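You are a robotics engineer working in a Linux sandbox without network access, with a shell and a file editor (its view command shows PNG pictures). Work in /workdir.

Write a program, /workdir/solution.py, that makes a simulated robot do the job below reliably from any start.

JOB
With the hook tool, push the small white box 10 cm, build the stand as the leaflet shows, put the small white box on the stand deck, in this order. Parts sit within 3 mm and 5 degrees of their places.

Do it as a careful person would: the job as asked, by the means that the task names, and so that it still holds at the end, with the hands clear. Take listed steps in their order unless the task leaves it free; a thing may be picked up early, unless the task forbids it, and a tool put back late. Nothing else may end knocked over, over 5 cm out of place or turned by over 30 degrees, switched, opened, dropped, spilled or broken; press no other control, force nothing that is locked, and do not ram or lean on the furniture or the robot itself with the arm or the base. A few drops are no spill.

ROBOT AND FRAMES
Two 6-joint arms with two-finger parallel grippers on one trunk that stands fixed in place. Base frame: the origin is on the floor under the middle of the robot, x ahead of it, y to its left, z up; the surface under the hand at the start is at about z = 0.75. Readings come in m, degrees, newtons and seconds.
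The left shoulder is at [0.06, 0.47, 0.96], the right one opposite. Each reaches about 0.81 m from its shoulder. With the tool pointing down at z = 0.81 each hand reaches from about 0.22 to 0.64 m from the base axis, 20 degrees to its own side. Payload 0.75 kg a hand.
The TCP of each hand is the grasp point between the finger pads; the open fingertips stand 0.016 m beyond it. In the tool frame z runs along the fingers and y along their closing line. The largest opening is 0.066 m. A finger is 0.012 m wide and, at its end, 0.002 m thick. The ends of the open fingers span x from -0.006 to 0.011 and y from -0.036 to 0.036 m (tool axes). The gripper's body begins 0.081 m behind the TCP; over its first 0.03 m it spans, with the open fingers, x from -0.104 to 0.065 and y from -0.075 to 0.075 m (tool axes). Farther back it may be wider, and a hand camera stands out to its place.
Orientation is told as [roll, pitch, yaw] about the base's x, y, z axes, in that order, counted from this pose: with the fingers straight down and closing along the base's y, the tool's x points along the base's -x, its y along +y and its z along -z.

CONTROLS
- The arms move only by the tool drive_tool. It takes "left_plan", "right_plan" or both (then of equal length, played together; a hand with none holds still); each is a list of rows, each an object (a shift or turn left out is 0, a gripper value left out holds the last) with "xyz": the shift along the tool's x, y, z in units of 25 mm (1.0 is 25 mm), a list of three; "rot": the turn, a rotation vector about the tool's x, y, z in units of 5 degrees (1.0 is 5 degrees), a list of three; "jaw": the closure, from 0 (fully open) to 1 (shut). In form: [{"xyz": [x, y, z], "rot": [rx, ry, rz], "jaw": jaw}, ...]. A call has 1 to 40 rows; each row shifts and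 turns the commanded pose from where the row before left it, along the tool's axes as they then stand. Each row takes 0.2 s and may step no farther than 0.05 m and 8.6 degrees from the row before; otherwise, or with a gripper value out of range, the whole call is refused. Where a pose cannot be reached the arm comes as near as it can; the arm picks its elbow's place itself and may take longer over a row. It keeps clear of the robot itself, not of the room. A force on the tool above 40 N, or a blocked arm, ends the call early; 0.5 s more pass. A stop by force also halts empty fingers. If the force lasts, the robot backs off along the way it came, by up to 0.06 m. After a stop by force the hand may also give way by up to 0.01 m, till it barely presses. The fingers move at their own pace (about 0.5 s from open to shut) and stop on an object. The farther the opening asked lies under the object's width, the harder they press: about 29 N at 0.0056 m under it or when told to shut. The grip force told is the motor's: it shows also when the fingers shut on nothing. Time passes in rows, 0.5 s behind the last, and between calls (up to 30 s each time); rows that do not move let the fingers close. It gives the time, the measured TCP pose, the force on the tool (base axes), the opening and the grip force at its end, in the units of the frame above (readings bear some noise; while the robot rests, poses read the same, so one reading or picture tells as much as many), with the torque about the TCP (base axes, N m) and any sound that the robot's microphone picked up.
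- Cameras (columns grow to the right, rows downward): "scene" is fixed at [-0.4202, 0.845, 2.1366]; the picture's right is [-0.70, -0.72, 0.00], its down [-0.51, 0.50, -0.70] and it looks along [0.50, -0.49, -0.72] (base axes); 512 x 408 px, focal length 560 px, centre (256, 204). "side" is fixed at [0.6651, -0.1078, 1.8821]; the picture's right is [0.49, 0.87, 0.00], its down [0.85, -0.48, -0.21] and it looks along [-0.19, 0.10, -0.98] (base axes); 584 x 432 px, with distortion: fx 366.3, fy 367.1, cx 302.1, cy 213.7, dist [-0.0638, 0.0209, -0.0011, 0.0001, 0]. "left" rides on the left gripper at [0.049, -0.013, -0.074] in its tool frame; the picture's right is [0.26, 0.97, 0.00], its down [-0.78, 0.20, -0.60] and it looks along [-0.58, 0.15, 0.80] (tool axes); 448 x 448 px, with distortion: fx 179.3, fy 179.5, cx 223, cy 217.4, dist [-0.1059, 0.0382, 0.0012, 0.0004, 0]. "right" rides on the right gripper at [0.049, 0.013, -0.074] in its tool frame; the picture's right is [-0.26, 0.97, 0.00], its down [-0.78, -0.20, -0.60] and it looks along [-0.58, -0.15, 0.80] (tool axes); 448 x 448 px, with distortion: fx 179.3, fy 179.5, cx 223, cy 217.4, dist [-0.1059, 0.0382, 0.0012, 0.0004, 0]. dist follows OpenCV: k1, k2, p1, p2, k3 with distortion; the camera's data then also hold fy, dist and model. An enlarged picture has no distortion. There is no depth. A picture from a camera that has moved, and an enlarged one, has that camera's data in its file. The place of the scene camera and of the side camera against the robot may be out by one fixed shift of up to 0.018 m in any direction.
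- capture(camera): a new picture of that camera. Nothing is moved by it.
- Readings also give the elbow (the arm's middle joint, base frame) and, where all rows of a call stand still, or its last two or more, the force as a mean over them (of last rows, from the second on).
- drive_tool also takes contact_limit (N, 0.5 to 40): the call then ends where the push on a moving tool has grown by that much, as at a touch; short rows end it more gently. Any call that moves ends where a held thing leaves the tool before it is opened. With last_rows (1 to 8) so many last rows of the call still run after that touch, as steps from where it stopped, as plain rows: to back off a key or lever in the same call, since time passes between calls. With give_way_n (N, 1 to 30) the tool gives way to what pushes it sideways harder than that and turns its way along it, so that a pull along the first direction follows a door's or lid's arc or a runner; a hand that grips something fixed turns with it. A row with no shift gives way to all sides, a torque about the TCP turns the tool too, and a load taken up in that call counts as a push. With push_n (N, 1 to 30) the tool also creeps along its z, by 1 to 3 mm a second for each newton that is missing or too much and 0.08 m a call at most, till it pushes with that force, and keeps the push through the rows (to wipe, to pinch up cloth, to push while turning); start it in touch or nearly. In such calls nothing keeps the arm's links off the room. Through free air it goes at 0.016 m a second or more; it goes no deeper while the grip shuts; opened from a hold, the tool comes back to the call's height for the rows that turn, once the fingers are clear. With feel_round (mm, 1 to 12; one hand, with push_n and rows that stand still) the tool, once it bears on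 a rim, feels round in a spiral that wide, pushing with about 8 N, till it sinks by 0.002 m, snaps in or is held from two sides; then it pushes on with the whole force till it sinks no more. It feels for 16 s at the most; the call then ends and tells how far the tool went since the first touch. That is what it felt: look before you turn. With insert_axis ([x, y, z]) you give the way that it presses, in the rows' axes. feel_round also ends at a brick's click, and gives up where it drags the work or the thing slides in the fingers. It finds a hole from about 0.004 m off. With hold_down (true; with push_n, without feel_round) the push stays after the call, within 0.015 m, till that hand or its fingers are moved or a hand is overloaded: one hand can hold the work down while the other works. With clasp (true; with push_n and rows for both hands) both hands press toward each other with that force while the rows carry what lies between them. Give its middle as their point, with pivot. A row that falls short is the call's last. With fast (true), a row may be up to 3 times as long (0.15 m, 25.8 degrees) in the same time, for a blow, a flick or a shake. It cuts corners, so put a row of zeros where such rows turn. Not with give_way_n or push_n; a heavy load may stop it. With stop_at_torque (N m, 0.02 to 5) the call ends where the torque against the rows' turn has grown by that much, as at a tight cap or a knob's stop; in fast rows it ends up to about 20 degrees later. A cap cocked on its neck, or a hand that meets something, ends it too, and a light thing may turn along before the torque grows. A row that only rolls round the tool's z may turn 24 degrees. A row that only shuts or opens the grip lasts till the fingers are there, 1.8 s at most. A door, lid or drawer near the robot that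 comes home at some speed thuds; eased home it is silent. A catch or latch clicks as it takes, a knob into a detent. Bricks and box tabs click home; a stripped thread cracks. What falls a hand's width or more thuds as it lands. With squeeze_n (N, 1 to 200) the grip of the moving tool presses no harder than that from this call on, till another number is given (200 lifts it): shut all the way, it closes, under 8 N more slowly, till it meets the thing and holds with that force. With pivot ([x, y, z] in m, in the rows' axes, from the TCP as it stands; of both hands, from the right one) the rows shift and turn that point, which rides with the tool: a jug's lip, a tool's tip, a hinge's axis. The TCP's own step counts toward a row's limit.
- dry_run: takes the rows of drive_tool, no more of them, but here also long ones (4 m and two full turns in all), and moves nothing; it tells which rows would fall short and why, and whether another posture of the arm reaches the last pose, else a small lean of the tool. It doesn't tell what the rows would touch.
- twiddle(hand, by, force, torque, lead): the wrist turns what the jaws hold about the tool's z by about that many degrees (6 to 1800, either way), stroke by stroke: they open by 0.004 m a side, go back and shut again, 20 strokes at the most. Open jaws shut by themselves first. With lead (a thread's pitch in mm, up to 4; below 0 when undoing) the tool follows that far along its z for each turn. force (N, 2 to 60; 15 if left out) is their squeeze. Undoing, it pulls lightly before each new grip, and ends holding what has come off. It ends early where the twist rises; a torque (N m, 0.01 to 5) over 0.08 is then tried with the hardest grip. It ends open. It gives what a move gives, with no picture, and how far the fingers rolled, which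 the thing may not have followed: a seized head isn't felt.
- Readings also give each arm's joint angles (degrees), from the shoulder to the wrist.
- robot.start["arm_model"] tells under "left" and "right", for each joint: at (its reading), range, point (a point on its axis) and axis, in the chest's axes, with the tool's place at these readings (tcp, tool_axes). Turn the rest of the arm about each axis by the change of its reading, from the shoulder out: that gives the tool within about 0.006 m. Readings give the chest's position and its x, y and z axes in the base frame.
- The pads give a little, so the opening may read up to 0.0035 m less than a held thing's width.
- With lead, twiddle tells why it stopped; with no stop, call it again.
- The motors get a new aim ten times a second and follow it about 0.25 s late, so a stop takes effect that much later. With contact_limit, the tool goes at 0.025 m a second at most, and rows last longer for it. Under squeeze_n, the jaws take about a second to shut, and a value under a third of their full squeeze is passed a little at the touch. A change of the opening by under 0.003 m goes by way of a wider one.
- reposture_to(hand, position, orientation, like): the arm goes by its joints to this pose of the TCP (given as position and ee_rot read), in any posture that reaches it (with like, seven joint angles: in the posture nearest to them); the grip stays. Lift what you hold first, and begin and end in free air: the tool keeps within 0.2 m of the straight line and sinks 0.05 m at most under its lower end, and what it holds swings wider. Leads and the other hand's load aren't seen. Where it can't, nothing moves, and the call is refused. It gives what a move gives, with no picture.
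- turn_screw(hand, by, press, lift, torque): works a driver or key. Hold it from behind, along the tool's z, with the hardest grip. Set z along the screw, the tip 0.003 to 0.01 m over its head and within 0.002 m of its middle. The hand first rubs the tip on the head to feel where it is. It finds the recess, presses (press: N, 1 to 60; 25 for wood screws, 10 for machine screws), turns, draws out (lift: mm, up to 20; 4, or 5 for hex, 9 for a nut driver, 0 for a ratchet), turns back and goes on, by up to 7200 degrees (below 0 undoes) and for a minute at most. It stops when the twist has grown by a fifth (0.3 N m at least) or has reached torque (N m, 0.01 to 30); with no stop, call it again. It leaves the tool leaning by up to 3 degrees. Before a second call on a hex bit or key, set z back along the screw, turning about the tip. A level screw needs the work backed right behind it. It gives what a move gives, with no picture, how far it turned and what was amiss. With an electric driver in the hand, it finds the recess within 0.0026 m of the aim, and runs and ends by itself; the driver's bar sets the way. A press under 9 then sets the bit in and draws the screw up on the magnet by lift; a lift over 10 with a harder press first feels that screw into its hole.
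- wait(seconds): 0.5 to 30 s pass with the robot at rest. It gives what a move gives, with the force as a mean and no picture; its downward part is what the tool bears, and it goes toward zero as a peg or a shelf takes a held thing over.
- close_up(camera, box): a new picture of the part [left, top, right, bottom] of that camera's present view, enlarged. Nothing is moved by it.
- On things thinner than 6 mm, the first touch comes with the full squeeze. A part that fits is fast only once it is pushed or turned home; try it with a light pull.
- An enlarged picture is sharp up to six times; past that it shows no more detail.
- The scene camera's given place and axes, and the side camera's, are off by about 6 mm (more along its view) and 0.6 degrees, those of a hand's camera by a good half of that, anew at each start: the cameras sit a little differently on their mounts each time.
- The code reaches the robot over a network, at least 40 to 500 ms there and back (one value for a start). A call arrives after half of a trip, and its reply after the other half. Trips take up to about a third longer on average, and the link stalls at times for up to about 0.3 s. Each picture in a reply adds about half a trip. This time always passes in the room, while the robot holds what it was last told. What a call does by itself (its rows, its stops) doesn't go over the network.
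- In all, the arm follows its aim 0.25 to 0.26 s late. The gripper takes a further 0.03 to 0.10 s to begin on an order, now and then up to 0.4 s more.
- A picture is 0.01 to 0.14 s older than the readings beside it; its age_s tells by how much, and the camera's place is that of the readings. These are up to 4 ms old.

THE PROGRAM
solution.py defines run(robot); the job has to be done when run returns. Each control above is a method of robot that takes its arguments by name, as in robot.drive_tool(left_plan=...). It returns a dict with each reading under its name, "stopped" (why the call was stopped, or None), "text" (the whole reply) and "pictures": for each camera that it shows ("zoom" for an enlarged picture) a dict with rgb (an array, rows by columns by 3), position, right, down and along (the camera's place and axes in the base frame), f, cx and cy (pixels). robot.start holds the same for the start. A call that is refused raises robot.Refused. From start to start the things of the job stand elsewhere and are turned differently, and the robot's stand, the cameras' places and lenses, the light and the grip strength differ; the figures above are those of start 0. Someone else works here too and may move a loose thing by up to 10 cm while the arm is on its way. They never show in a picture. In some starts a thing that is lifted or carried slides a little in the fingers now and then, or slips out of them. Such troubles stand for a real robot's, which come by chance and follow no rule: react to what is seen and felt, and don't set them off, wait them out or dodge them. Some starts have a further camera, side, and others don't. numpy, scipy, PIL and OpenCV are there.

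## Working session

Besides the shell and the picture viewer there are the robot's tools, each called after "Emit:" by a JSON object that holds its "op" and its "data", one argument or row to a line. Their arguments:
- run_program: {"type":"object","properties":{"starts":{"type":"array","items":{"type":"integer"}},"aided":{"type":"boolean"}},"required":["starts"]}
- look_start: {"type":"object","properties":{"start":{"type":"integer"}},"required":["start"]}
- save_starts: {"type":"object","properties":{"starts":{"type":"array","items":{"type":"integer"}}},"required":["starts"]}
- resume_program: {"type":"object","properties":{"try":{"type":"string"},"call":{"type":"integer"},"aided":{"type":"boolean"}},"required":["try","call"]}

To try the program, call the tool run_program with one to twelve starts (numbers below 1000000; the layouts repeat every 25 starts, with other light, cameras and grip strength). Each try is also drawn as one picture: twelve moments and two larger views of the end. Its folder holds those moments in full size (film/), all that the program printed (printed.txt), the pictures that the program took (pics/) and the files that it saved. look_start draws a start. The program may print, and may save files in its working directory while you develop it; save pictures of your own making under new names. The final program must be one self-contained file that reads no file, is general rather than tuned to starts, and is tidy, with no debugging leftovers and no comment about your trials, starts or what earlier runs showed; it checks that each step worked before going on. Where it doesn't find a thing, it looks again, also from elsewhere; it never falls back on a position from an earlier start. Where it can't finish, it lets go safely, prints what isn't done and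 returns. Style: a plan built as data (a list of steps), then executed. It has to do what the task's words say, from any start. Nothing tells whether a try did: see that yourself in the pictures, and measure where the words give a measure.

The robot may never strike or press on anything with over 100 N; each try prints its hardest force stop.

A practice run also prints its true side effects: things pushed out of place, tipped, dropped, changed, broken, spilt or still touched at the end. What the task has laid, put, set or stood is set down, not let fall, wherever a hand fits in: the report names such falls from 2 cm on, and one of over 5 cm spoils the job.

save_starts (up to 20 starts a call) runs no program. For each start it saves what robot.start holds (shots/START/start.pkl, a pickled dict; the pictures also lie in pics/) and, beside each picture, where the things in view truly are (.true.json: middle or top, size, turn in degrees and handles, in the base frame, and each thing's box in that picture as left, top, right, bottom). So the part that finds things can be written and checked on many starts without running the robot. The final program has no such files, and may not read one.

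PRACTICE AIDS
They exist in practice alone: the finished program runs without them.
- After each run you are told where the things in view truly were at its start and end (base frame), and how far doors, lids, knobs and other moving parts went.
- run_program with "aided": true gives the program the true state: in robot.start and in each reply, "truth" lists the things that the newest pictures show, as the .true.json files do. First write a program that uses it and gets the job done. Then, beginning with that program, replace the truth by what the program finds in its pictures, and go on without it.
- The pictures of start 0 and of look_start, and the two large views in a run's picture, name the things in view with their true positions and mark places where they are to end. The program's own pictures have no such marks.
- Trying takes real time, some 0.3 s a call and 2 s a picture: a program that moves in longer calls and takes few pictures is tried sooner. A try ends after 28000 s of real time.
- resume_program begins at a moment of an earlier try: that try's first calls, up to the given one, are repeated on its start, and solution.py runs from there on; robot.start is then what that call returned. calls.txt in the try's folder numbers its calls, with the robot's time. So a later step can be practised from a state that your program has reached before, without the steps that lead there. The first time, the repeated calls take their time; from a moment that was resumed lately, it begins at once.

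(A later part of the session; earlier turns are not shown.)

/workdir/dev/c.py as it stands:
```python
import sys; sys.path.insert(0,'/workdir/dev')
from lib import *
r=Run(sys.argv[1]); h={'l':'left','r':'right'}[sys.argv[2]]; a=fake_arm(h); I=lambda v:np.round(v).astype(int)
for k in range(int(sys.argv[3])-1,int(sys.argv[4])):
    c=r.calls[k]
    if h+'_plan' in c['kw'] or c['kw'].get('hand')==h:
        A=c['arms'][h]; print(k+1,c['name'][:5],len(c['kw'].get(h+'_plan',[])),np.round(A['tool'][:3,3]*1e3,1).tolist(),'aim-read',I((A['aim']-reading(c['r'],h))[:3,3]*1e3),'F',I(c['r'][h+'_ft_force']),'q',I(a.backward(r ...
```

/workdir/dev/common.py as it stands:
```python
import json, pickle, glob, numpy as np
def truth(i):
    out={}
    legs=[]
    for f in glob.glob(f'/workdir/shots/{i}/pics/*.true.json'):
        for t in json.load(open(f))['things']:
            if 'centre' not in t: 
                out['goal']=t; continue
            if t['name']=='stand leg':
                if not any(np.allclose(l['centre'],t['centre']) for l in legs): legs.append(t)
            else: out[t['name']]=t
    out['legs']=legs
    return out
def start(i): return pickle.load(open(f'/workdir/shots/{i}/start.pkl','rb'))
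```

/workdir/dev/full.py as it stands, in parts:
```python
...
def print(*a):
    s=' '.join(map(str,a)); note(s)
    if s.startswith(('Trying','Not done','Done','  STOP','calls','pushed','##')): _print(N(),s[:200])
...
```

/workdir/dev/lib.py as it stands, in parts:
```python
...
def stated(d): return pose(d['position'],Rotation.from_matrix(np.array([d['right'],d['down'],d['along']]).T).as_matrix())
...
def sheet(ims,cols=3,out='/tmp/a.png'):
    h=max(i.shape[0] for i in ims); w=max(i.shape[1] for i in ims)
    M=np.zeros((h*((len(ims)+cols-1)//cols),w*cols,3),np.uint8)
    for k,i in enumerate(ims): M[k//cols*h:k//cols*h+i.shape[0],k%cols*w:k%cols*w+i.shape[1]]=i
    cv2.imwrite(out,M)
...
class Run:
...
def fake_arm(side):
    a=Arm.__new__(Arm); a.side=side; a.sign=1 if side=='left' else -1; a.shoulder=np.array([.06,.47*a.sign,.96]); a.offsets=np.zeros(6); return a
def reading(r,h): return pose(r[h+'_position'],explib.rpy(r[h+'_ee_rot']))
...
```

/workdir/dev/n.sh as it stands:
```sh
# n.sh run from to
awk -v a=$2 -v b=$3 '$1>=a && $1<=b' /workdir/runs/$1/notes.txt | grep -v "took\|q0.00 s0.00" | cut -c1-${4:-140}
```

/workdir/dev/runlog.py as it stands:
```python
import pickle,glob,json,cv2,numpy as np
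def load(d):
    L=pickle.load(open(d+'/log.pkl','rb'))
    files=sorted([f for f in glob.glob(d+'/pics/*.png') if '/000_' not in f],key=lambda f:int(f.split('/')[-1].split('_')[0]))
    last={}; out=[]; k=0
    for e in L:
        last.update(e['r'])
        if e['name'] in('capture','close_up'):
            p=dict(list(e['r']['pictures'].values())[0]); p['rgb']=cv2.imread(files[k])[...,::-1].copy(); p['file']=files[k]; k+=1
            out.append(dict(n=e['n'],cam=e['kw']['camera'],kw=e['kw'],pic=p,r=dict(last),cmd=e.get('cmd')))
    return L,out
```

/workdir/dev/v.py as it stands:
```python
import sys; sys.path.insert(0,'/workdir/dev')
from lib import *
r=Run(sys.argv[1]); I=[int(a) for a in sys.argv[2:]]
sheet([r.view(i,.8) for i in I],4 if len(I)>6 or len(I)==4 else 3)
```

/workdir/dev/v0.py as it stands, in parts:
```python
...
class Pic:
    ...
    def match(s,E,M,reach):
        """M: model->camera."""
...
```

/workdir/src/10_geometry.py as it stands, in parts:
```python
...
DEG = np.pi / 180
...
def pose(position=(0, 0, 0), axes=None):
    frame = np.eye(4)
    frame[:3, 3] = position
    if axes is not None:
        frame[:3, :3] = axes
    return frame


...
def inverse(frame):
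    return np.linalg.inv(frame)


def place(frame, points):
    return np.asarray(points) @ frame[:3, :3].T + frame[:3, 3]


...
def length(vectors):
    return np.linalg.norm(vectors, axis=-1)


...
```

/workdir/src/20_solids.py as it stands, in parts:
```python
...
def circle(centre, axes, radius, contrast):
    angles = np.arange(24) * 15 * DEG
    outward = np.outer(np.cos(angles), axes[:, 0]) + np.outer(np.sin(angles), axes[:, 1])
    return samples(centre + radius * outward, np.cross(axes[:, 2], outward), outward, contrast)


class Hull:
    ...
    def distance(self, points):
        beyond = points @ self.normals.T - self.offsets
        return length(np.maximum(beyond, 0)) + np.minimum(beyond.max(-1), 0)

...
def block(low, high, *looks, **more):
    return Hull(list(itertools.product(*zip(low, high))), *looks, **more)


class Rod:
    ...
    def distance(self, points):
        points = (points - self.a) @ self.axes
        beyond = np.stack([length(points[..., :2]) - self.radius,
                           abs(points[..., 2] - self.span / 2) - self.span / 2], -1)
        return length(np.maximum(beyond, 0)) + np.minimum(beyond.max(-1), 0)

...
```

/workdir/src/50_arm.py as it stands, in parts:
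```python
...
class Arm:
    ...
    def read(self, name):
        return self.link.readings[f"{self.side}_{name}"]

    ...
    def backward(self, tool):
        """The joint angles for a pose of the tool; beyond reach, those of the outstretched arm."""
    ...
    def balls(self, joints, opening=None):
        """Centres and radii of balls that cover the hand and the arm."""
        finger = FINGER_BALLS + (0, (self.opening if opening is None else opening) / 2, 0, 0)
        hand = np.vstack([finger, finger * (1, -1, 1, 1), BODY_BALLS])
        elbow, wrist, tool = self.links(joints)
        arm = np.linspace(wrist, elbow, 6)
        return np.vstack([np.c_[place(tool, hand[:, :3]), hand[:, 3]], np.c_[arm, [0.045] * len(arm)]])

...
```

```bash
cd /workdir; bash dev/n.sh 017_start32 640 653 125; python dev/c.py 017_start32 r 645 665; bash dev/n.sh 017_start40 293 312 125; python dev/c.py 017_start40 r 297 303;  bash dev/n.sh 017_start36 330 340 125; python dev/c.py 017_start36 l 338 350; python - <<'EOF'
import sys; sys.path.insert(0,'/workdir/dev')
from lib import *
for n,k in (('017_start32',651),('017_start40',300),('017_start36',340)):
    c=Run(n).calls[k]; print([l[:300] for l in c['r']['text'].split('\n') if 'reach' in l or 'stop' in l or 'short' in l]); h='left' if n[-2:]=='36' else 'right'; print(c['arms'][h]['aim'][:3])
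EOF
```

```text
641 settle 2 nudges, miss [-0.6 0.3 -0.6 0.0 -0.2 0.3]
644   TEXT 644 heard: snap
644 press 2 dz 1.3 clicked True
645 press 2 dz 0.1 clicked True
645 release green post at [236.9 56.6 840.7] [-0.6 -0.2 23.3] w14.6
649 p145 sight r deck q0.82 s0.60 ok at [311.9 7.7 832.7] [-0.1 0.0 113.2] d[-0.5 -1.3 0.4] err[-1.2 -1.3 -0.3] y113 t0
650 p146 sight r green post q0.92 s1.00 ok at [236.9 56.5 840.5] [-0.2 0.1 23.1] d[0.3 0.9 -1.5] err[-1.1 -0.4 -1.0] y14 t0
650 sits green post True dz 0.1 xy 0.7
650 == press the blue post on its pin (1161 s)
651   TEXT 651 right hand out of reach, approached as far as the arm can: row 13 (row 13: the arm would meet the robot's body
652 Trying to press the blue post on its pin: the right arm was stopped: out of reach.
653   TEXT 653 right hand out of reach, approached as far as the arm can: row 2 (row 2: the arm would meet the robot's body; 
653 Trying to press the blue post on its pin: reposture_to was refused: it found no way there; nothing moved.
645 drive 3 [236.2, 56.9, 875.7] aim-read [ 1  2 12] F [ 0 -3  0] q [72 30 86 -1 39  7] w14.6
646 drive 2 [235.8, 56.2, 875.3] aim-read [ 1  3 12] F [ 0 -2 -1] q [72 30 86 -1 39  7] w35.6
647 drive 11 [227.9, 40.4, 914.7] aim-read [ 0  1 25] F [ 6 17 -5] q [72 24 88 -1 43  6] w35.6
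648 drive 2 [227.2, 39.8, 914.3] aim-read [ 1  2 25] F [ 7 19 -3] q [72 24 88 -1 43  7] w65.6
651 drive 14 [206.9, -114.2, 864.7] aim-read [  0   0 -15] F [0 2 7] q [ 81  13 118 -37  48  44] w65.6
652 repos 0 [206.8, -114.4, 864.3] aim-read [0 0 0] F [ 0 -1  5] q [ 81  13 118 -37  48  44] w65.6
653 drive 3 [206.5, -114.1, 862.4] aim-read [  1  -1 -13] F [-1  1  6] q [ 81  14 118 -37  48  44] w65.6
654 drive 3 [208.4, -113.3, 862.2] aim-read [  0  -1 -13] F [-1  2  6] q [ 81  14 118 -37  47  45] w65.6
655 drive 3 [208.7, -113.1, 861.2] aim-read [ -2  -1 -12] F [-1 -2  5] q [ 81  14 118 -37  47  45] w65.6
657 drive 2 [208.6, -113.1, 860.9] aim-read [0 0 0] F [ 0 -2  3] q [ 81  14 118 -37  47  45] w65.6
658 drive 19 [225.5, -122.5, 819.0] aim-read [ 2  0 -2] F [ -3 -10   4] q [ 76  25 109 -27  56 123] w65.6
659 drive 4 [223.5, -119.5, 857.4] aim-read [ 2  4 14] F [ 1  0 -9] q [ 79  21 107 -30  63 123] w65.6
660 repos 0 [223.3, -120.7, 858.8] aim-read [ 3  5 13] F [-1 -5 -6] q [ 79  21 107 -30  64 125] w65.6
662 drive 2 [223.5, -120.2, 859.3] aim-read [ 2  5 12] F [-1 -2 -5] q [ 79  21 107 -30  64 125] w65.6
663 drive 4 [224.2, -123.7, 827.9] aim-read [  1  -2 -13] F [-1  2  6] q [ 77  24 109 -27  58 126] w65.6
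664 drive 31 [304.5, -460.1, 1041.2] aim-read [-2  0  5] F [12  3  4] q [  2 -28 121   1  76   4] w65.6
665 repos 0 [304.4, -460.3, 1041.2] aim-read [-2  0  5] F [9 2 4] q [  2 -28 121   2  77   3] w65.6
295 p79 sight r green post q0.94 s1.00 ok at [434.5 -63.9 750.3] [-0.1 0.0 -14.8] d[-0.5 0.1 -0.3] err[0.5 0.1 0.8] y67 t0
298 p80 sight r blue post q0.95 s1.00 ok at [237.2 -62.5 748.4] [-0.3 0.1 -0.0] d[2.2 -1.3 0.6] err[1.2 0.6 -1.1] y-149 t0
298 take blue post r1 leeway 24
300   TEXT 300 right hand out of reach, approached as far as the arm can: row 1 (row 1: the arm would meet the robot's body; 
301   STOP 301 stopped (right hand): the arm was blocked (hand on the robot's body); the commanded pose is now the measured o
301 Trying to draw the base within reach: the right arm was stopped: out of reach.
306 p81 sight l base q0.91 s1.00 ok at [439.7 177.6 750.2] [0.0 -0.1 172.1] d[-0.2 -0.1 0.6] err[1.7 0.6 1.7] y-8 t0
306 take base l177 leeway 26
310 p82 sight l base q0.91 s0.91 ok at [439.6 177.9 750.0] [0.0 -0.1 172.1] d[-0.0 0.3 -0.2] err[1.7 0.9 1.5] y-8 t0
297 repos 0 [199.4, -68.0, 860.3] aim-read [-8  3 10] F [ 9 14 -4] q [ 80  13 120 -42  29  14] w64.9
299 drive 2 [199.2, -68.1, 860.4] aim-read [-7  4 10] F [ 8 12 -5] q [ 80  13 120 -42  29  14] w64.9
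300 drive 15 [199.2, -68.1, 860.5] aim-read [ 47   2 -41] F [ 8 10 -4] q [ 80  13 120 -42  29  14] w64.9
301 repos 0 [199.8, -68.1, 861.2] aim-read [-1  0 -1] F [1 2 2] q [ 80  13 120 -42  29  14] w65.7
302 drive 25 [304.9, -459.9, 1041.9] aim-read [-2  0  4] F [11  2  3] q [  2 -28 121   0  76   3] w66.0
303 repos 0 [304.1, -460.4, 1041.7] aim-read [-1  0  4] F [ 6 -1  0] q [  3 -28 121  -1  76   3] w66.0
337 settle 3 nudges, miss [-0.8 1.1 -0.8 -0.6 -0.5 0.0]
338 drive 34 [349.4, 30.9, 853.9] aim-read [-56 -38  21] F [39  2 -3] q [-55  29  90  -1  44  39] w40.6
339 repos 0 [349.2, 31.3, 852.5] aim-read [-58 -35   3] F [30 13  6] q [-55  29  90  -1  43  39] w40.9
341 repos 0 [347.2, 30.0, 847.9] aim-read [-67 -43   4] F [ 4 -7 -1] q [-56  30  90   0  43  37] w40.9
343 repos 0 [344.2, 26.6, 850.8] aim-read [-63 -43  20] F [27 23 -5] q [-56  30  90   0  43  37] w40.6
345 repos 0 [343.1, 25.4, 851.4] aim-read [-62 -42  17] F [30 18 -2] q [-56  30  90   0  43  36] w40.6
347 repos 0 [342.8, 24.5, 851.1] aim-read [-62 -41  14] F [31 16  1] q [-56  30  90   0  43  36] w40.6
349 drive 12 [399.4, 71.6, 871.3] aim-read [-51 -54  35] F [  2   0 -10] q [-49  28  89   1  47  34] w40.9
[]
[[-0.41 -0.79 0.46 0.21]
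 [-0.88 0.48 0.03 -0.12]
 [-0.25 -0.39 -0.89 0.86]]
['stops so far: 1', "stopped (right hand): the arm was blocked (hand on the robot's body); the commanded pose is now the measured one"]
[[0.22 -0.90 0.38 0.20]
 [-0.94 -0.10 0.32 -0.07]
 [-0.25 -0.43 -0.86 0.86]]
['stops so far: 1', 'stopped (left hand): the arm was blocked; the commanded pose is now the measured one']
[[0.23 0.97 0.11 0.29]
 [0.94 -0.19 -0.27 -0.00]
 [-0.24 0.17 -0.96 0.85]]
```

View /workdir/runs/017_start36/film.png

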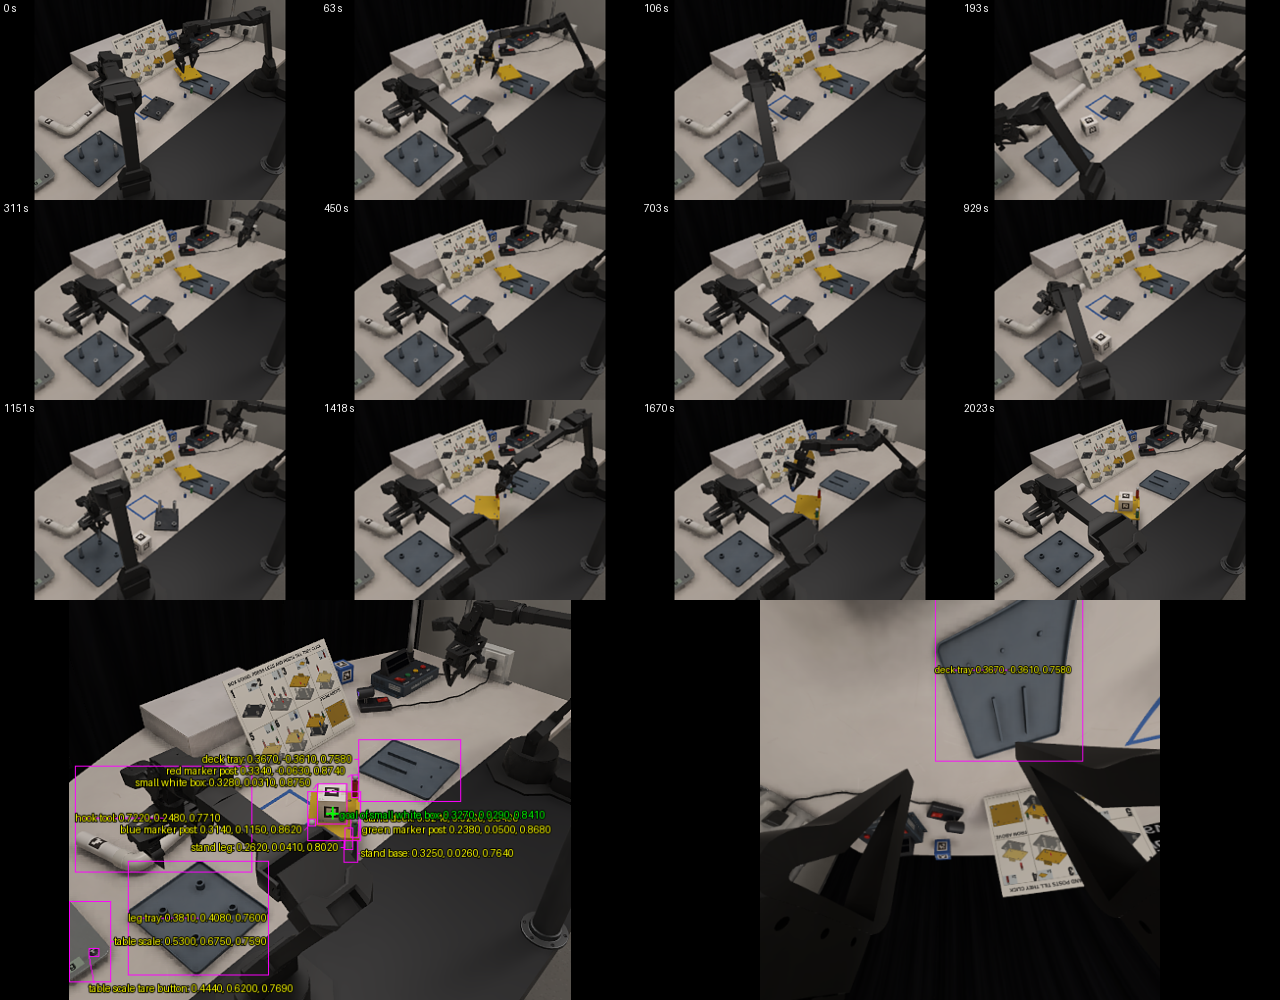

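```bash
cd /workdir; python - <<'EOF'
import sys; sys.path.insert(0,'/workdir/dev')
from lib import *
from common import start
s=start(0); ims=[]
for k in ('scene','side'):
    p=s['pictures'][k]; im=cv2.resize((255*(p['rgb'][...,::-1]/255.)**.55).astype(np.uint8),None,fx=1.6,fy=1.6,interpolation=cv2.INTER_CUBIC)
    C=stated(p); K=np.array([[p['f'],0,p['cx']],[0,p.get('fy',p['f']),p['cy']],[0,0,1]]); D=np.array(p.get('dist',[0]*5),float)
    for x,col in ((.16,(0,255,0)),(.2,(0,0,255))):
        P=np.array([(x,y,.833) for y in np.arange(-.7,.71,.05)])
        u=cv2.projectPoints(place(inverse(C),P),np.zeros(3),np.zeros(3),K,D)[0][:,0]
        for q in u: cv2.circle(im,tuple((q*1.6).astype(int)),2,col,-1)
    ims.append(im)
sheet(ims,2)
EOF
```

```text
(no output)
```

View /tmp/a.png

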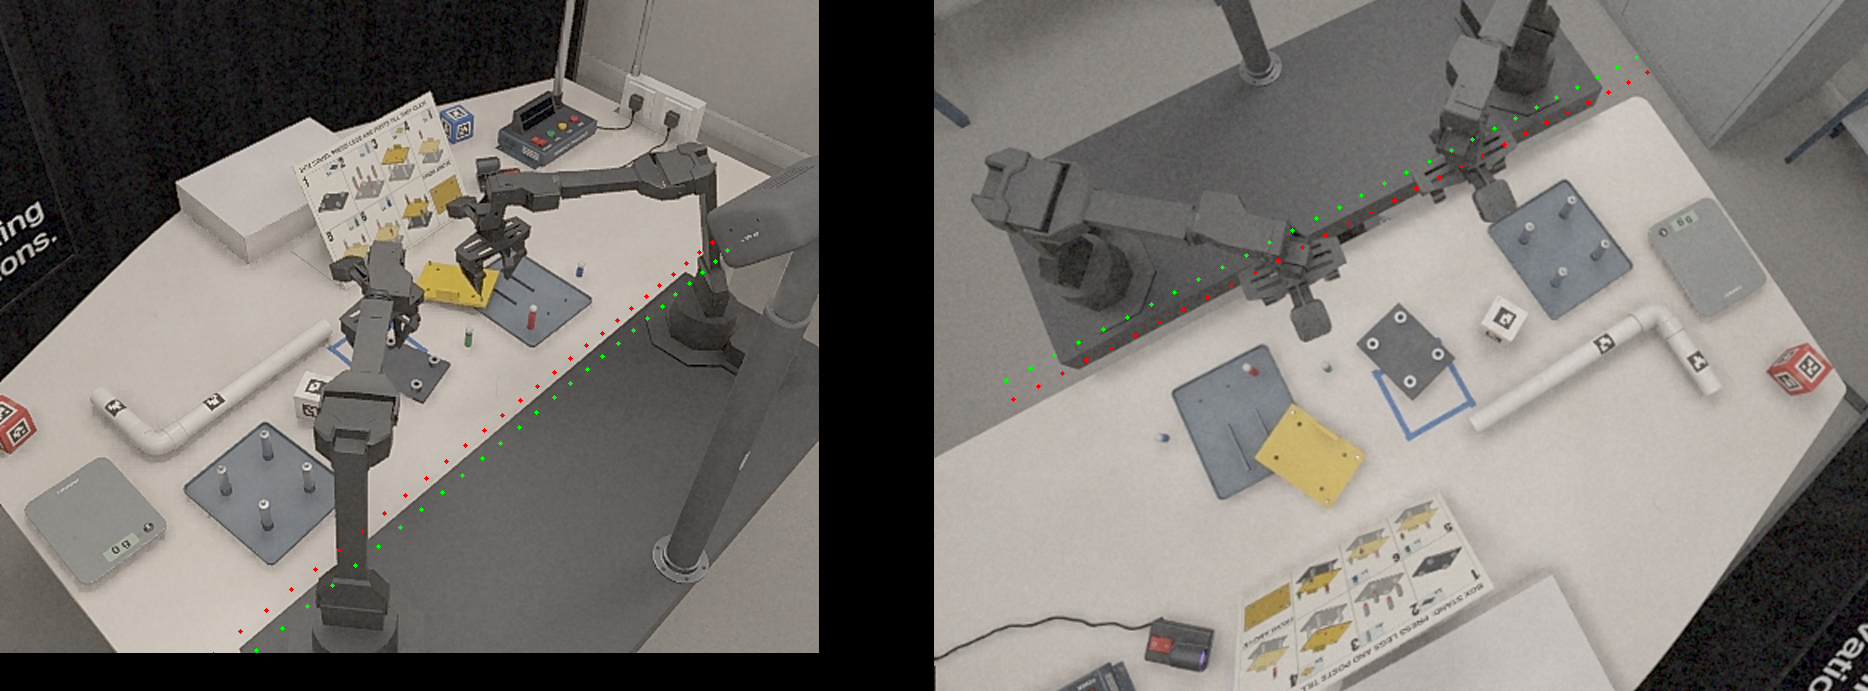

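```bash
cd /workdir; python - <<'EOF'
import sys; sys.path.insert(0,'/workdir/dev')
from lib import *
P=[block((0,-.6,.78),(.18,.6,.833))]
for n,k in (('017_start32',651),('017_start32',655),('017_start32',663),('017_start40',300)):
    c=Run(n).calls[k-1]; a=fake_arm('right')
    for T in (c['arms']['right']['tool'],reading(c['r'],'right')):
        b=a.balls(a.backward(T),.066); d=distance(b[:,:3],P,pose())-b[:,3]; print(n,k,'%.1f'%(d.min()*1e3),b[d.argmin()]*1e3,end=' | ')
    print()
EOF
bash dev/n.sh 017_start42 135 193 125; python dev/c.py 017_start42 l 160 178;  bash dev/n.sh 017_start36 95 135 125 | head -14; grep -h "sight . leaflet" runs/01[67]*/notes.txt | grep ok | cut -c1-130; python dev/v.py 017_start36 28 29 30 31 32 33 34 35
```

```text
017_start32 651 3.4 [184.15 -104.04 836.44 2.00] | 017_start32 651 0.8 [182.47 -103.98 834.40 2.00] | 
017_start32 655 2.3 [180.94 -101.94 838.26 3.00] | 017_start32 655 0.4 [179.56 -101.82 836.44 3.00] | 
017_start32 663 5.1 [187.80 -153.93 843.58 8.00] | 017_start32 663 1.4 [184.95 -153.37 841.03 8.00] | 
017_start40 300 -2.9 [174.84 -72.54 832.08 2.00] | 017_start40 300 -4.3 [171.85 -69.97 830.68 2.00] | 
135 p41 seek blue post at [320.0 -240.0]: 2
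138 p42 sight r blue post q0.96 s0.81 ok at [378.2 -278.9 750.9] [-1.6 -0.8 0.1] d[-1.0 -0.4 0.1] err[-1.0 -2.4 -2.6] y55 t0
138 == push the box with the hook (343 s)
143 p43 sight l box q0.81 s1.00 ok at [736.5 412.1 748.1] [-0.0 0.3 91.7] d[3.2 -0.9 -0.3] err[4.5 -4.7 -1.9] y-88 t0
146 p44 sight l hook q0.87 s0.98 ok at [620.2 557.3 777.0] [-1.6 1.0 -90.1] d[-0.3 -1.9 1.2] err[2.4 -5.2 0.1] y-90 t1
146 take hook l46 leeway 15
150 p45 sight l hook q0.96 s0.41 ok at [621.1 558.0 772.1] [-1.1 -0.1 -90.1] d[0.9 0.7 -4.9] err[3.3 -4.6 -0.2] y-90 t1
156 settle 2 nudges, miss [-0.9 -0.6 -0.3 -0.1 -0.0 0.4]
159 p46 hold l hook q0.81 w39.2 [1.0 -0.3 -1.0 1.4 0.3 -0.4] err[3.2 -6.3 3.1] y-90 t2
162 p47 hold l hook q0.77 w39.2 [0.4 -0.0 -0.4 -0.3 0.0 -0.1] err[2.9 -4.2 2.7] y-175 t21
163 p48 sight l box q0.86 s0.93 ok at [736.7 412.0 748.9] [-0.1 0.2 91.7] d[0.2 -0.2 0.8] err[4.7 -4.9 -1.1] y-88 t0
164   STOP 164 stopped in row 6 (left hand): the force on the tool passed its limit at 40 N (the readings are from after the 
165 Trying to push the box with the hook: the left arm was stopped: stopped in row 6 (left hand): the force on the tool passe
167 p49 sight l box q0.82 s0.62 ok at [735.9 412.4 749.8] [-0.2 0.3 91.9] d[-0.8 0.4 0.9] err[3.8 -4.4 -0.2] y-88 t0
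170 p50 hold l hook q0.77 w39.2 [0.1 0.0 -0.3 0.0 0.1 -0.1] err[3.0 -3.4 3.1] y-175 t21
171 p51 sight l box q0.78 s0.92 ok at [736.0 412.2 748.8] [-0.2 0.4 91.7] d[0.1 -0.3 -1.0] err[3.9 -4.6 -1.2] y-88 t0
172   STOP 172 stopped in row 2 (left hand): the force on the tool passed its limit at 40 N (the readings are from after the 
173 Trying to push the box with the hook: the left arm was stopped: stopped in row 2 (left hand): the force on the tool passe
175 p52 sight l box q0.82 s0.82 ok at [735.3 412.5 747.9] [-0.0 0.4 91.8] d[-0.7 0.4 -0.9] err[3.3 -4.2 -2.1] y-88 t0
176   STOP 176 stopped in row 4 (left hand): the force on the tool passed its limit at 40 N (the readings are from after the 
177 Trying to push the box with the hook: the left arm was stopped: stopped in row 4 (left hand): the force on the tool passe
179 p53 sight l box q0.82 s0.78 ok at [736.3 412.3 749.4] [-0.2 0.3 91.8] d[1.0 -0.2 1.5] err[4.2 -4.5 -0.6] y-88 t0
182 p54 hold l hook q0.78 w39.2 [-0.1 0.0 0.1 0.2 0.1 -0.1] err[2.8 -3.7 4.0] y-175 t20
183 p55 sight l box q0.77 s0.94 ok at [736.2 412.2 750.3] [-0.2 0.3 91.7] d[-0.1 -0.2 0.9] err[4.1 -4.6 0.3] y-88 t0
186 settle 1 nudges, miss [0.2 0.7 1.9 0.0 -0.1 0.0]
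189 settle 1 nudges, miss [-0.7 -0.7 -1.8 -0.1 -0.2 0.3]
192 p56 sight l box q0.81 s0.76 ok at [631.9 410.6 749.9] [-0.2 0.3 91.5] d[0.3 1.6 -0.4] err[3.8 -3.2 -0.1] y-88 t0
192 pushed 104.9
192 == lay the hook down (463 s)
160 drive 28 [656.5, 508.6, 939.8] aim-read [ 2  1 14] F [-37  -3 -10] q [ 4 50 35 -1 88  3] w39.2
161 repos 0 [656.9, 509.1, 940.5] aim-read [ 2  0 13] F [-9 -1 -2] q [ 5 50 34 -1 88  3] w39.2
164 drive 10 [653.4, 507.8, 902.4] aim-read [  6   1 -21] F [-23  -2  -9] q [ 5 49 42 -1 82  3] w39.2
165 repos 0 [651.6, 507.4, 894.0] aim-read [2 0 8] F [-6 -1  0] q [ 4 50 42 -1 82  3] w39.2
166 drive 11 [650.2, 507.6, 916.2] aim-read [ 3  0 15] F [-34  -2  -8] q [ 5 51 37 -1 87  3] w39.2
168 drive 3 [656.4, 507.8, 936.0] aim-read [ 2  2 42] F [ -3  -1 -11] q [ 5 50 34 -1 88  3] w39.2
169 repos 0 [656.7, 508.4, 937.4] aim-read [ 1  1 41] F [22  1 -4] q [ 5 50 34 -1 88  3] w39.2
172 drive 10 [655.7, 508.6, 935.7] aim-read [  3   2 -57] F [10  2  3] q [ 5 50 35 -1 88  3] w39.2
173 repos 0 [654.6, 508.5, 927.7] aim-read [1 0 8] F [6 1 4] q [ 5 50 35 -1 88  3] w39.2
174 drive 11 [647.5, 508.8, 947.2] aim-read [ 1 -1 42] F [ -1   1 -12] q [ 5 50 33 -1 92  4] w39.2
176 drive 4 [655.0, 508.2, 939.2] aim-read [ 3  0 36] F [10  2  2] q [ 5 49 35 -1 87  3] w39.2
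177 repos 0 [653.2, 508.0, 928.3] aim-read [ 2  0 11] F [-23  -2  -5] q [ 5 50 36 -1 88  3] w39.2
178 drive 11 [645.5, 507.5, 948.3] aim-read [ 2  0 42] F [ -3   0 -12] q [ 4 49 34 -1 92  4] w39.2
96 p29 sight l hook q0.95 s0.99 ok at [597.5 421.4 775.8] [-2.2 0.2 -77.8] d[1.1 0.0 -1.5] err[3.1 -10.7 1.0] y-77 t1
101 p30 seek leaflet at [720.0 -240.0]: 0
104 p31 seek leaflet at [730.0 -250.0]: 1
107 p32 sight r leaflet q0.29 s1.00 NO at [983.7 -329.2 750.2] [0.1 0.0 87.0] d[-6.7 4.1 -0.0] 
110 p33 seek leaflet at [500.0 -250.0]: 0
113 p34 seek leaflet at [730.0 0.0]: 0
116 p35 seek leaflet at [730.0 -500.0]: 0
121 p36 seek leaflet at [500.0 0.0]: 0
126 p37 seek leaflet at [500.0 -500.0]: 0
129 p38 seek leaflet at [270.0 -250.0]: 0
134 p39 seek leaflet at [730.0 250.0]: 1
104 p31 sight r leaflet q0.77 s0.96 ok at [712.0 -302.2 752.9] [-0.1 -0.7 -89.6] d[-1.5 -0.5 1.7] err[-2.7 -0.1 -0.8] y-90 t0
105 p31 sight r leaflet q0.81 s0.95 ok at [635.4 -245.7 753.5] [-0.2 -0.2 -96.4] d[-1.6 -0.4 1.0] err[2.2 5.1 -0.2] y-98 t0
108 p32 sight r leaflet q0.80 s0.85 ok at [752.3 -282.8 753.4] [0.1 -0.1 -93.4] d[-3.5 3.7 2.5] err[-5.0 -12.2 0.1] y-93 t0
98 p29 sight r leaflet q0.92 s0.96 ok at [606.9 -237.2 754.6] [-0.3 0.0 -101.6] d[-1.0 0.2 1.8] err[-1.3 0.5 0.6] y-103 t0
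105 p31 sight r leaflet q0.82 s0.95 ok at [635.8 -245.8 753.3] [-0.2 -0.3 -96.5] d[-1.1 -1.0 1.1] err[2.8 5.0 -0.5] y-98 t0
99 p29 sight r leaflet q0.81 s0.85 ok at [752.6 -283.0 753.3] [0.1 -0.1 -93.4] d[-2.8 3.5 2.4] err[-4.8 -12.5 0.0] y-93 t0
98 p29 sight r leaflet q0.82 s0.94 ok at [608.2 -256.9 753.2] [-0.2 -0.3 -85.9] d[0.8 -0.1 0.8] err[-1.7 -3.4 -0.5] y-86 t0
271 p76 sight r leaflet q0.66 s0.96 ok at [648.2 -247.2 752.0] [-0.4 -0.5 -90.7] d[0.9 6.4 1.2] err[-1.9 -9.2 -2.0] y-89 t0
98 p29 sight r leaflet q0.93 s0.95 ok at [606.5 -237.1 754.6] [-0.3 0.1 -101.6] d[-1.4 -0.3 1.7] err[-1.8 0.6 0.6] y-103 t0
158 p46 sight r leaflet q0.69 s0.97 ok at [637.0 -219.2 752.2] [-0.4 -0.5 -83.8] d[-3.4 4.3 1.5] err[2.2 0.3 -1.9] y-83 t0
108 p32 sight r leaflet q0.86 s0.95 ok at [646.3 -195.6 754.2] [-0.1 0.2 -92.9] d[-1.9 1.5 2.0] err[-3.6 -5.9 0.6] y-93 t0
98 p29 sight r leaflet q0.76 s0.95 ok at [649.2 -245.1 752.7] [-0.2 -0.4 -92.6] d[-1.2 0.1 1.5] err[-2.3 0.5 -1.1] y-93 t0
```

View /tmp/a.png

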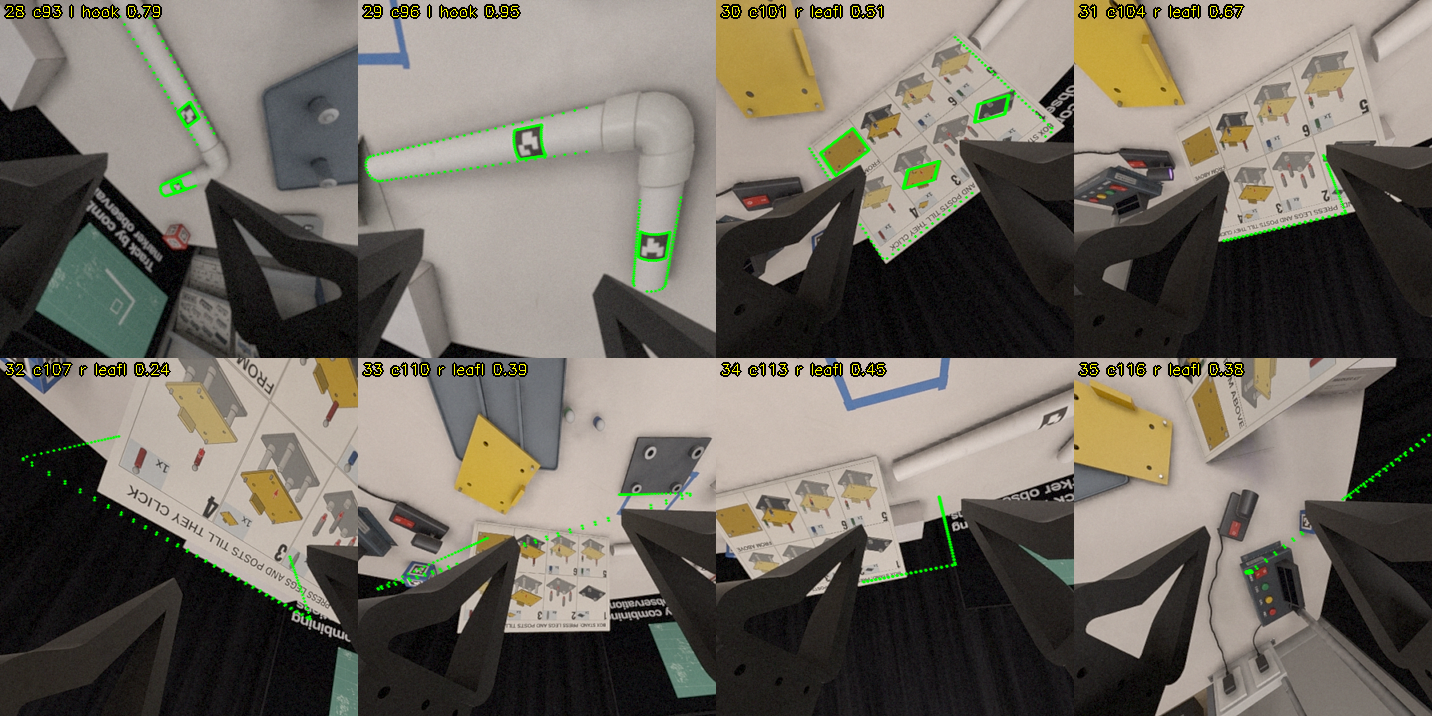

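```bash
cd /workdir; bash dev/n.sh 017_start36 735 830 135; python dev/c.py 017_start36 r 750 759;  python dev/c.py 017_start36 r 778 783; grep "blue post" runs/017_start37/notes.txt | head -4 | cut -c1-150
```

```text
735 p180 sight r deck q0.37 s0.20 NO at [323.8 23.5 832.0] [-0.1 0.4 129.3] d[-2.0 1.4 -2.2] 
738 p181 sight l deck q0.86 s0.74 ok at [325.6 21.6 834.3] [0.3 -0.2 129.5] d[-0.2 -0.5 0.2] err[0.7 -4.4 1.3] y131 t0
741 p182 hold r blue post q0.73 w14.9 [-0.8 -0.1 1.8 0.3 2.2 0.3] err[2.3 -0.2 -2.3] y69 t1
751 settle 5 nudges, miss [0.8 0.8 1.2 -0.2 -0.1 0.2]
754 press 2 dz 4.1 clicked False
755 press 4 dz 4.0 clicked False
756 press 6 dz 4.1 clicked False
757 press 8 dz 3.9 clicked False
758 press 11 dz -9.1 clicked False
758 Trying to press the blue post on its pin: the blue post doesn't click.
762 p183 hold r blue post q0.79 w14.9 [2.5 0.0 -2.3 0.8 -48.7 -0.3] err[0.8 -1.6 -0.6] y71 t48
763 p184 sight r deck q0.52 s0.24 NO at [318.1 23.7 837.4] [0.2 0.7 124.6] d[-7.5 2.1 3.1] 
766 p185 sight l deck q0.76 s0.94 ok at [320.6 23.1 841.0] [0.3 -0.1 124.7] d[-5.0 1.5 6.7] err[1.7 -2.9 0.0] y126 t0
774 p187 sight l deck q0.76 s0.80 ok at [319.5 23.1 841.2] [-0.2 -0.1 124.7] d[-1.0 -0.0 0.1] err[0.5 -3.0 0.2] y126 t0
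780 p188 hold r blue post q0.91 w14.9 [-0.1 0.1 0.2 -0.5 0.3 -0.0] err[-0.1 -0.9 -0.4] y-84 t1
781 p189 sight r deck q0.36 s0.17 NO at [318.1 24.3 840.5] [-0.5 0.0 124.7] d[-1.4 1.2 -0.7] 
782   TEXT 782 left hand out of reach, approached as far as the arm can: row 25 (row 25: the arm would meet the other arm; short by 0.0
782 Trying to press the blue post on its pin: reposture_to was refused: it found no way there; nothing moved.
790 p190 hold r blue post q0.86 w14.9 [-0.1 0.0 -0.1 0.1 0.0 0.0] err[-4.2 -3.7 0.7] y46 t1
793 settle 1 nudges, miss [0.1 0.6 -0.2 -0.2 -0.1 -0.2]
794 release blue post at [370.1 -187.1 751.1] [0.6 -0.2 -120.1] w14.9
800 p191 sight r blue post q0.99 s1.00 ok at [369.6 -185.7 750.0] [0.7 -0.4 -120.1] d[-0.5 1.4 -1.1] err[-4.6 -2.4 0.5] y46 t0
800 take blue post r0 leeway 27
804 p192 sight r blue post q0.88 s1.00 ok at [370.1 -186.1 750.6] [0.7 -0.5 -120.2] d[0.5 -0.4 0.6] err[-4.1 -2.8 1.1] y46 t0
808 settle 1 nudges, miss [0.2 0.9 0.2 0.1 0.1 0.4]
811 p193 hold r blue post q0.76 w14.9 [0.3 -0.3 -0.9 -0.6 -0.1 0.0] err[-3.7 -2.5 1.4] y46 t0
814 p194 hold r blue post q0.79 w14.9 [0.1 -0.0 0.1 0.0 0.1 -0.0] err[1.6 -1.4 -1.2] y-10 t1
815 p195 sight r deck q0.50 s0.24 ok at [318.9 24.3 839.5] [0.6 0.2 124.7] d[-0.6 1.2 -1.7] err[0.0 -1.6 -1.5] y126 t0
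820 p196 sight r deck q0.36 s0.17 NO at [318.8 23.9 839.7] [0.1 0.2 124.6] d[-0.1 -0.4 0.2] 
823 p197 sight l deck q0.86 s0.66 ok at [319.4 22.4 841.4] [-0.4 0.1 124.7] d[0.5 -1.9 1.9] err[0.3 -3.6 0.4] y126 t0
826 p198 hold r blue post q0.81 w14.9 [0.1 0.0 -0.1 0.1 -0.1 0.0] err[2.0 -1.3 -0.3] y-10 t0
750 repos 0 [316.8, 108.2, 882.2] aim-read [ 0  3 12] F [-1 -4  2] q [68 44 61 -2 45 -5] w14.9
752 drive 8 [316.4, 108.9, 874.9] aim-read [-1  2  4] F [-4 -8  5] q [68 45 61 -2 45 -5] w14.9
753 drive 7 [315.8, 111.0, 873.1] aim-read [1 0 1] F [ 3 10  9] q [68 45 61 -2 43 -5] w14.9
754 drive 3 [314.9, 111.4, 871.7] aim-read [ 2 -3 -2] F [ 5 14  9] q [68 45 61 -2 43 -5] w14.9
755 drive 3 [314.4, 110.9, 871.6] aim-read [ 3 -4 -2] F [ 6 18  8] q [68 45 61 -2 43 -5] w14.9
756 drive 3 [313.9, 110.4, 871.7] aim-read [ 2 -5 -9] F [-3 -4  7] q [68 45 61 -2 44 -5] w14.9
757 drive 3 [313.9, 109.5, 871.5] aim-read [  2  -7 -10] F [ 6 18 11] q [68 45 61 -2 44 -5] w14.9
758 drive 3 [310.8, 104.8, 858.6] aim-read [  3  -6 -10] F [-1  5 10] q [68 46 61 -2 45 -5] w14.9
759 drive 11 [311.9, 103.2, 886.3] aim-read [ 1  6 38] F [ 0  1 -9] q [68 44 59 -2 49 -5] w14.9
778 drive 9 [320.2, 106.3, 949.5] aim-read [-2  2  9] F [0 0 4] q [ 65  51  33   7  74 147] w14.9
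779 repos 0 [319.7, 106.5, 949.5] aim-read [-2  2  9] F [ -5 -12   0] q [ 65  51  33   7  74 147] w14.9
125 p38 seek blue post at [320.0 -240.0]: 1
128 p39 sight r blue post q0.87 s1.00 ok at [265.6 -211.1 755.3] [0.2 87.9 49.8] d[0.3 3.4 -3.3] err[1.9 1.5 -1.9] y140 t90
503 == press the blue post on its pin (981 s)
506 p119 sight r blue post q0.94 s1.00 ok at [265.5 -212.5 757.7] [0.6 89.0 50.1] d[-0.1 -1.4 2.4] err[1.8 0.1 0.1] y140 t90
```

```bash
cd /workdir; cat > dev/ins.py <<'EOF'
import sys,re; sys.path.insert(0,'/workdir/dev')
from lib import *
from collections import defaultdict
S=defaultdict(list)
for d in sorted(glob.glob('/workdir/runs/'+sys.argv[1])):
    r=Run(d); L=open(d+'/notes.txt').read().split('\n'); pecks=0; first=None
    for l in L:
        m=re.match(r'(\d+) (.*)',l)
        if not m: continue
        n,s=int(m[1]),m[2]
        if s.startswith('take '): name=s.split()[-4]; h={'l':'left','r':'right'}[s.split()[-3][0]]; pecks=-1; first=None; F=[]
        if s.startswith('settle'): pecks+=1; ns=n
        if s.startswith('press'):
            F.append(s.split()[1]); first=first or n
        if s.startswith('release') and first:
            z=lambda k:r.calls[k-1]['arms'][h]['tool'][2,3]*1e3
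            S[name].append('%d:%.1f/%.1f/%s'%(pecks,z(ns+1)-z(n),z(ns+2)-z(n),F[-2:][0])); first=None
for k,v in S.items(): print(k,' '.join(v))
EOF
python dev/ins.py '017*'; python - <<'EOF'
import sys; sys.path.insert(0,'/workdir/dev')
from lib import *
c=Run('017_start36').calls[781]; print([l for l in c['r']['text'].split('\n') if 'reach' in l])
B=[fake_arm(h).balls(fake_arm(h).backward(reading(c['r'],h)),c['r'][h+'_grip_width']) for h in ('left','right')]
d=length(B[0][:,None,:3]-B[1][:,:3])-B[0][:,None,3]-B[1][:,3]; i,j=np.unravel_index(d.argmin(),d.shape); print(d.min(),i,j,len(B[0]))
for h in ('left','right'): print(reading(c['r'],h)[:3], c['arms'][h]['offsets']/DEG)
EOF
```

```text
leg 1:6.4/0.8/4 1:7.5/0.9/4 1:7.8/1.1/8 1:6.7/0.7/4 1:4.8/-0.2/2 1:7.4/1.4/4 4:8.1/0.4/4 1:7.7/0.8/4 1:8.9/0.4/4 4:6.0/0.9/4 4:7.0/1.1/4 3:8.3/1.0/4 1:7.4/1.1/4 1:6.3/1.2/4 1:6.7/0.9/4 1:8.4/0.9/4 1:7.0/1.2/4 1:8.1/0.9/4 2:5.6/0.9/4 1:8.5/1.0/4 1:7.7/1.1/4 1:8.3/1.0/4 1:9.3/-0.1/2 1:7.7/0.8/4 1:7.4/0.5/4 1:7.1/0.9/4 1:6.6/0.7/4 1:7.9/1.1/4 1:7.3/-0.0/2 1:6.6/0.0/2 1:4.6/-0.1/2 1:7.8/1.1/4 1:7.1/1.0/4
deck 1:-3.2/-0.3/2 1:0.8/0.5/2 1:0.0/-0.1/2 1:-0.0/0.0/2 1:-0.1/-0.1/2 1:-0.6/-0.7/2 2:1.4/0.2/2 1:2.2/0.5/2
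post 1:4.8/1.1/2 1:5.3/0.3/6 1:5.7/0.3/2 1:5.0/1.2/2 1:4.5/0.8/2 1:4.5/0.2/2 1:5.6/0.8/2 3:0.0/-3.9/8 1:8.6/3.6/4 1:5.0/0.9/2 1:4.3/1.1/2 1:5.0/1.1/2 1:4.1/0.7/2 1:9.6/1.9/4 1:5.8/0.8/2 1:6.2/1.3/4 1:2.8/-0.1/2 1:3.6/-0.1/2 1:8.2/3.0/2 1:4.7/1.0/2
['left hand out of reach, approached as far as the arm can: row 25 (row 25: the arm would meet the other arm; short by 0.017 m and 3.0 degrees)']
-0.0073505799380312875 6 46 52
[[0.12 0.93 0.35 0.26]
 [0.98 -0.16 0.10 0.10]
 [0.15 0.33 -0.93 1.12]] [-2.02 0.48 -0.39 3.16 -1.76 0.00]
[[-0.14 0.99 0.05 0.31]
 [0.92 0.11 0.38 0.12]
 [0.37 0.10 -0.92 0.95]] [-2.53 -0.25 -0.35 4.23 3.69 -0.21]
```

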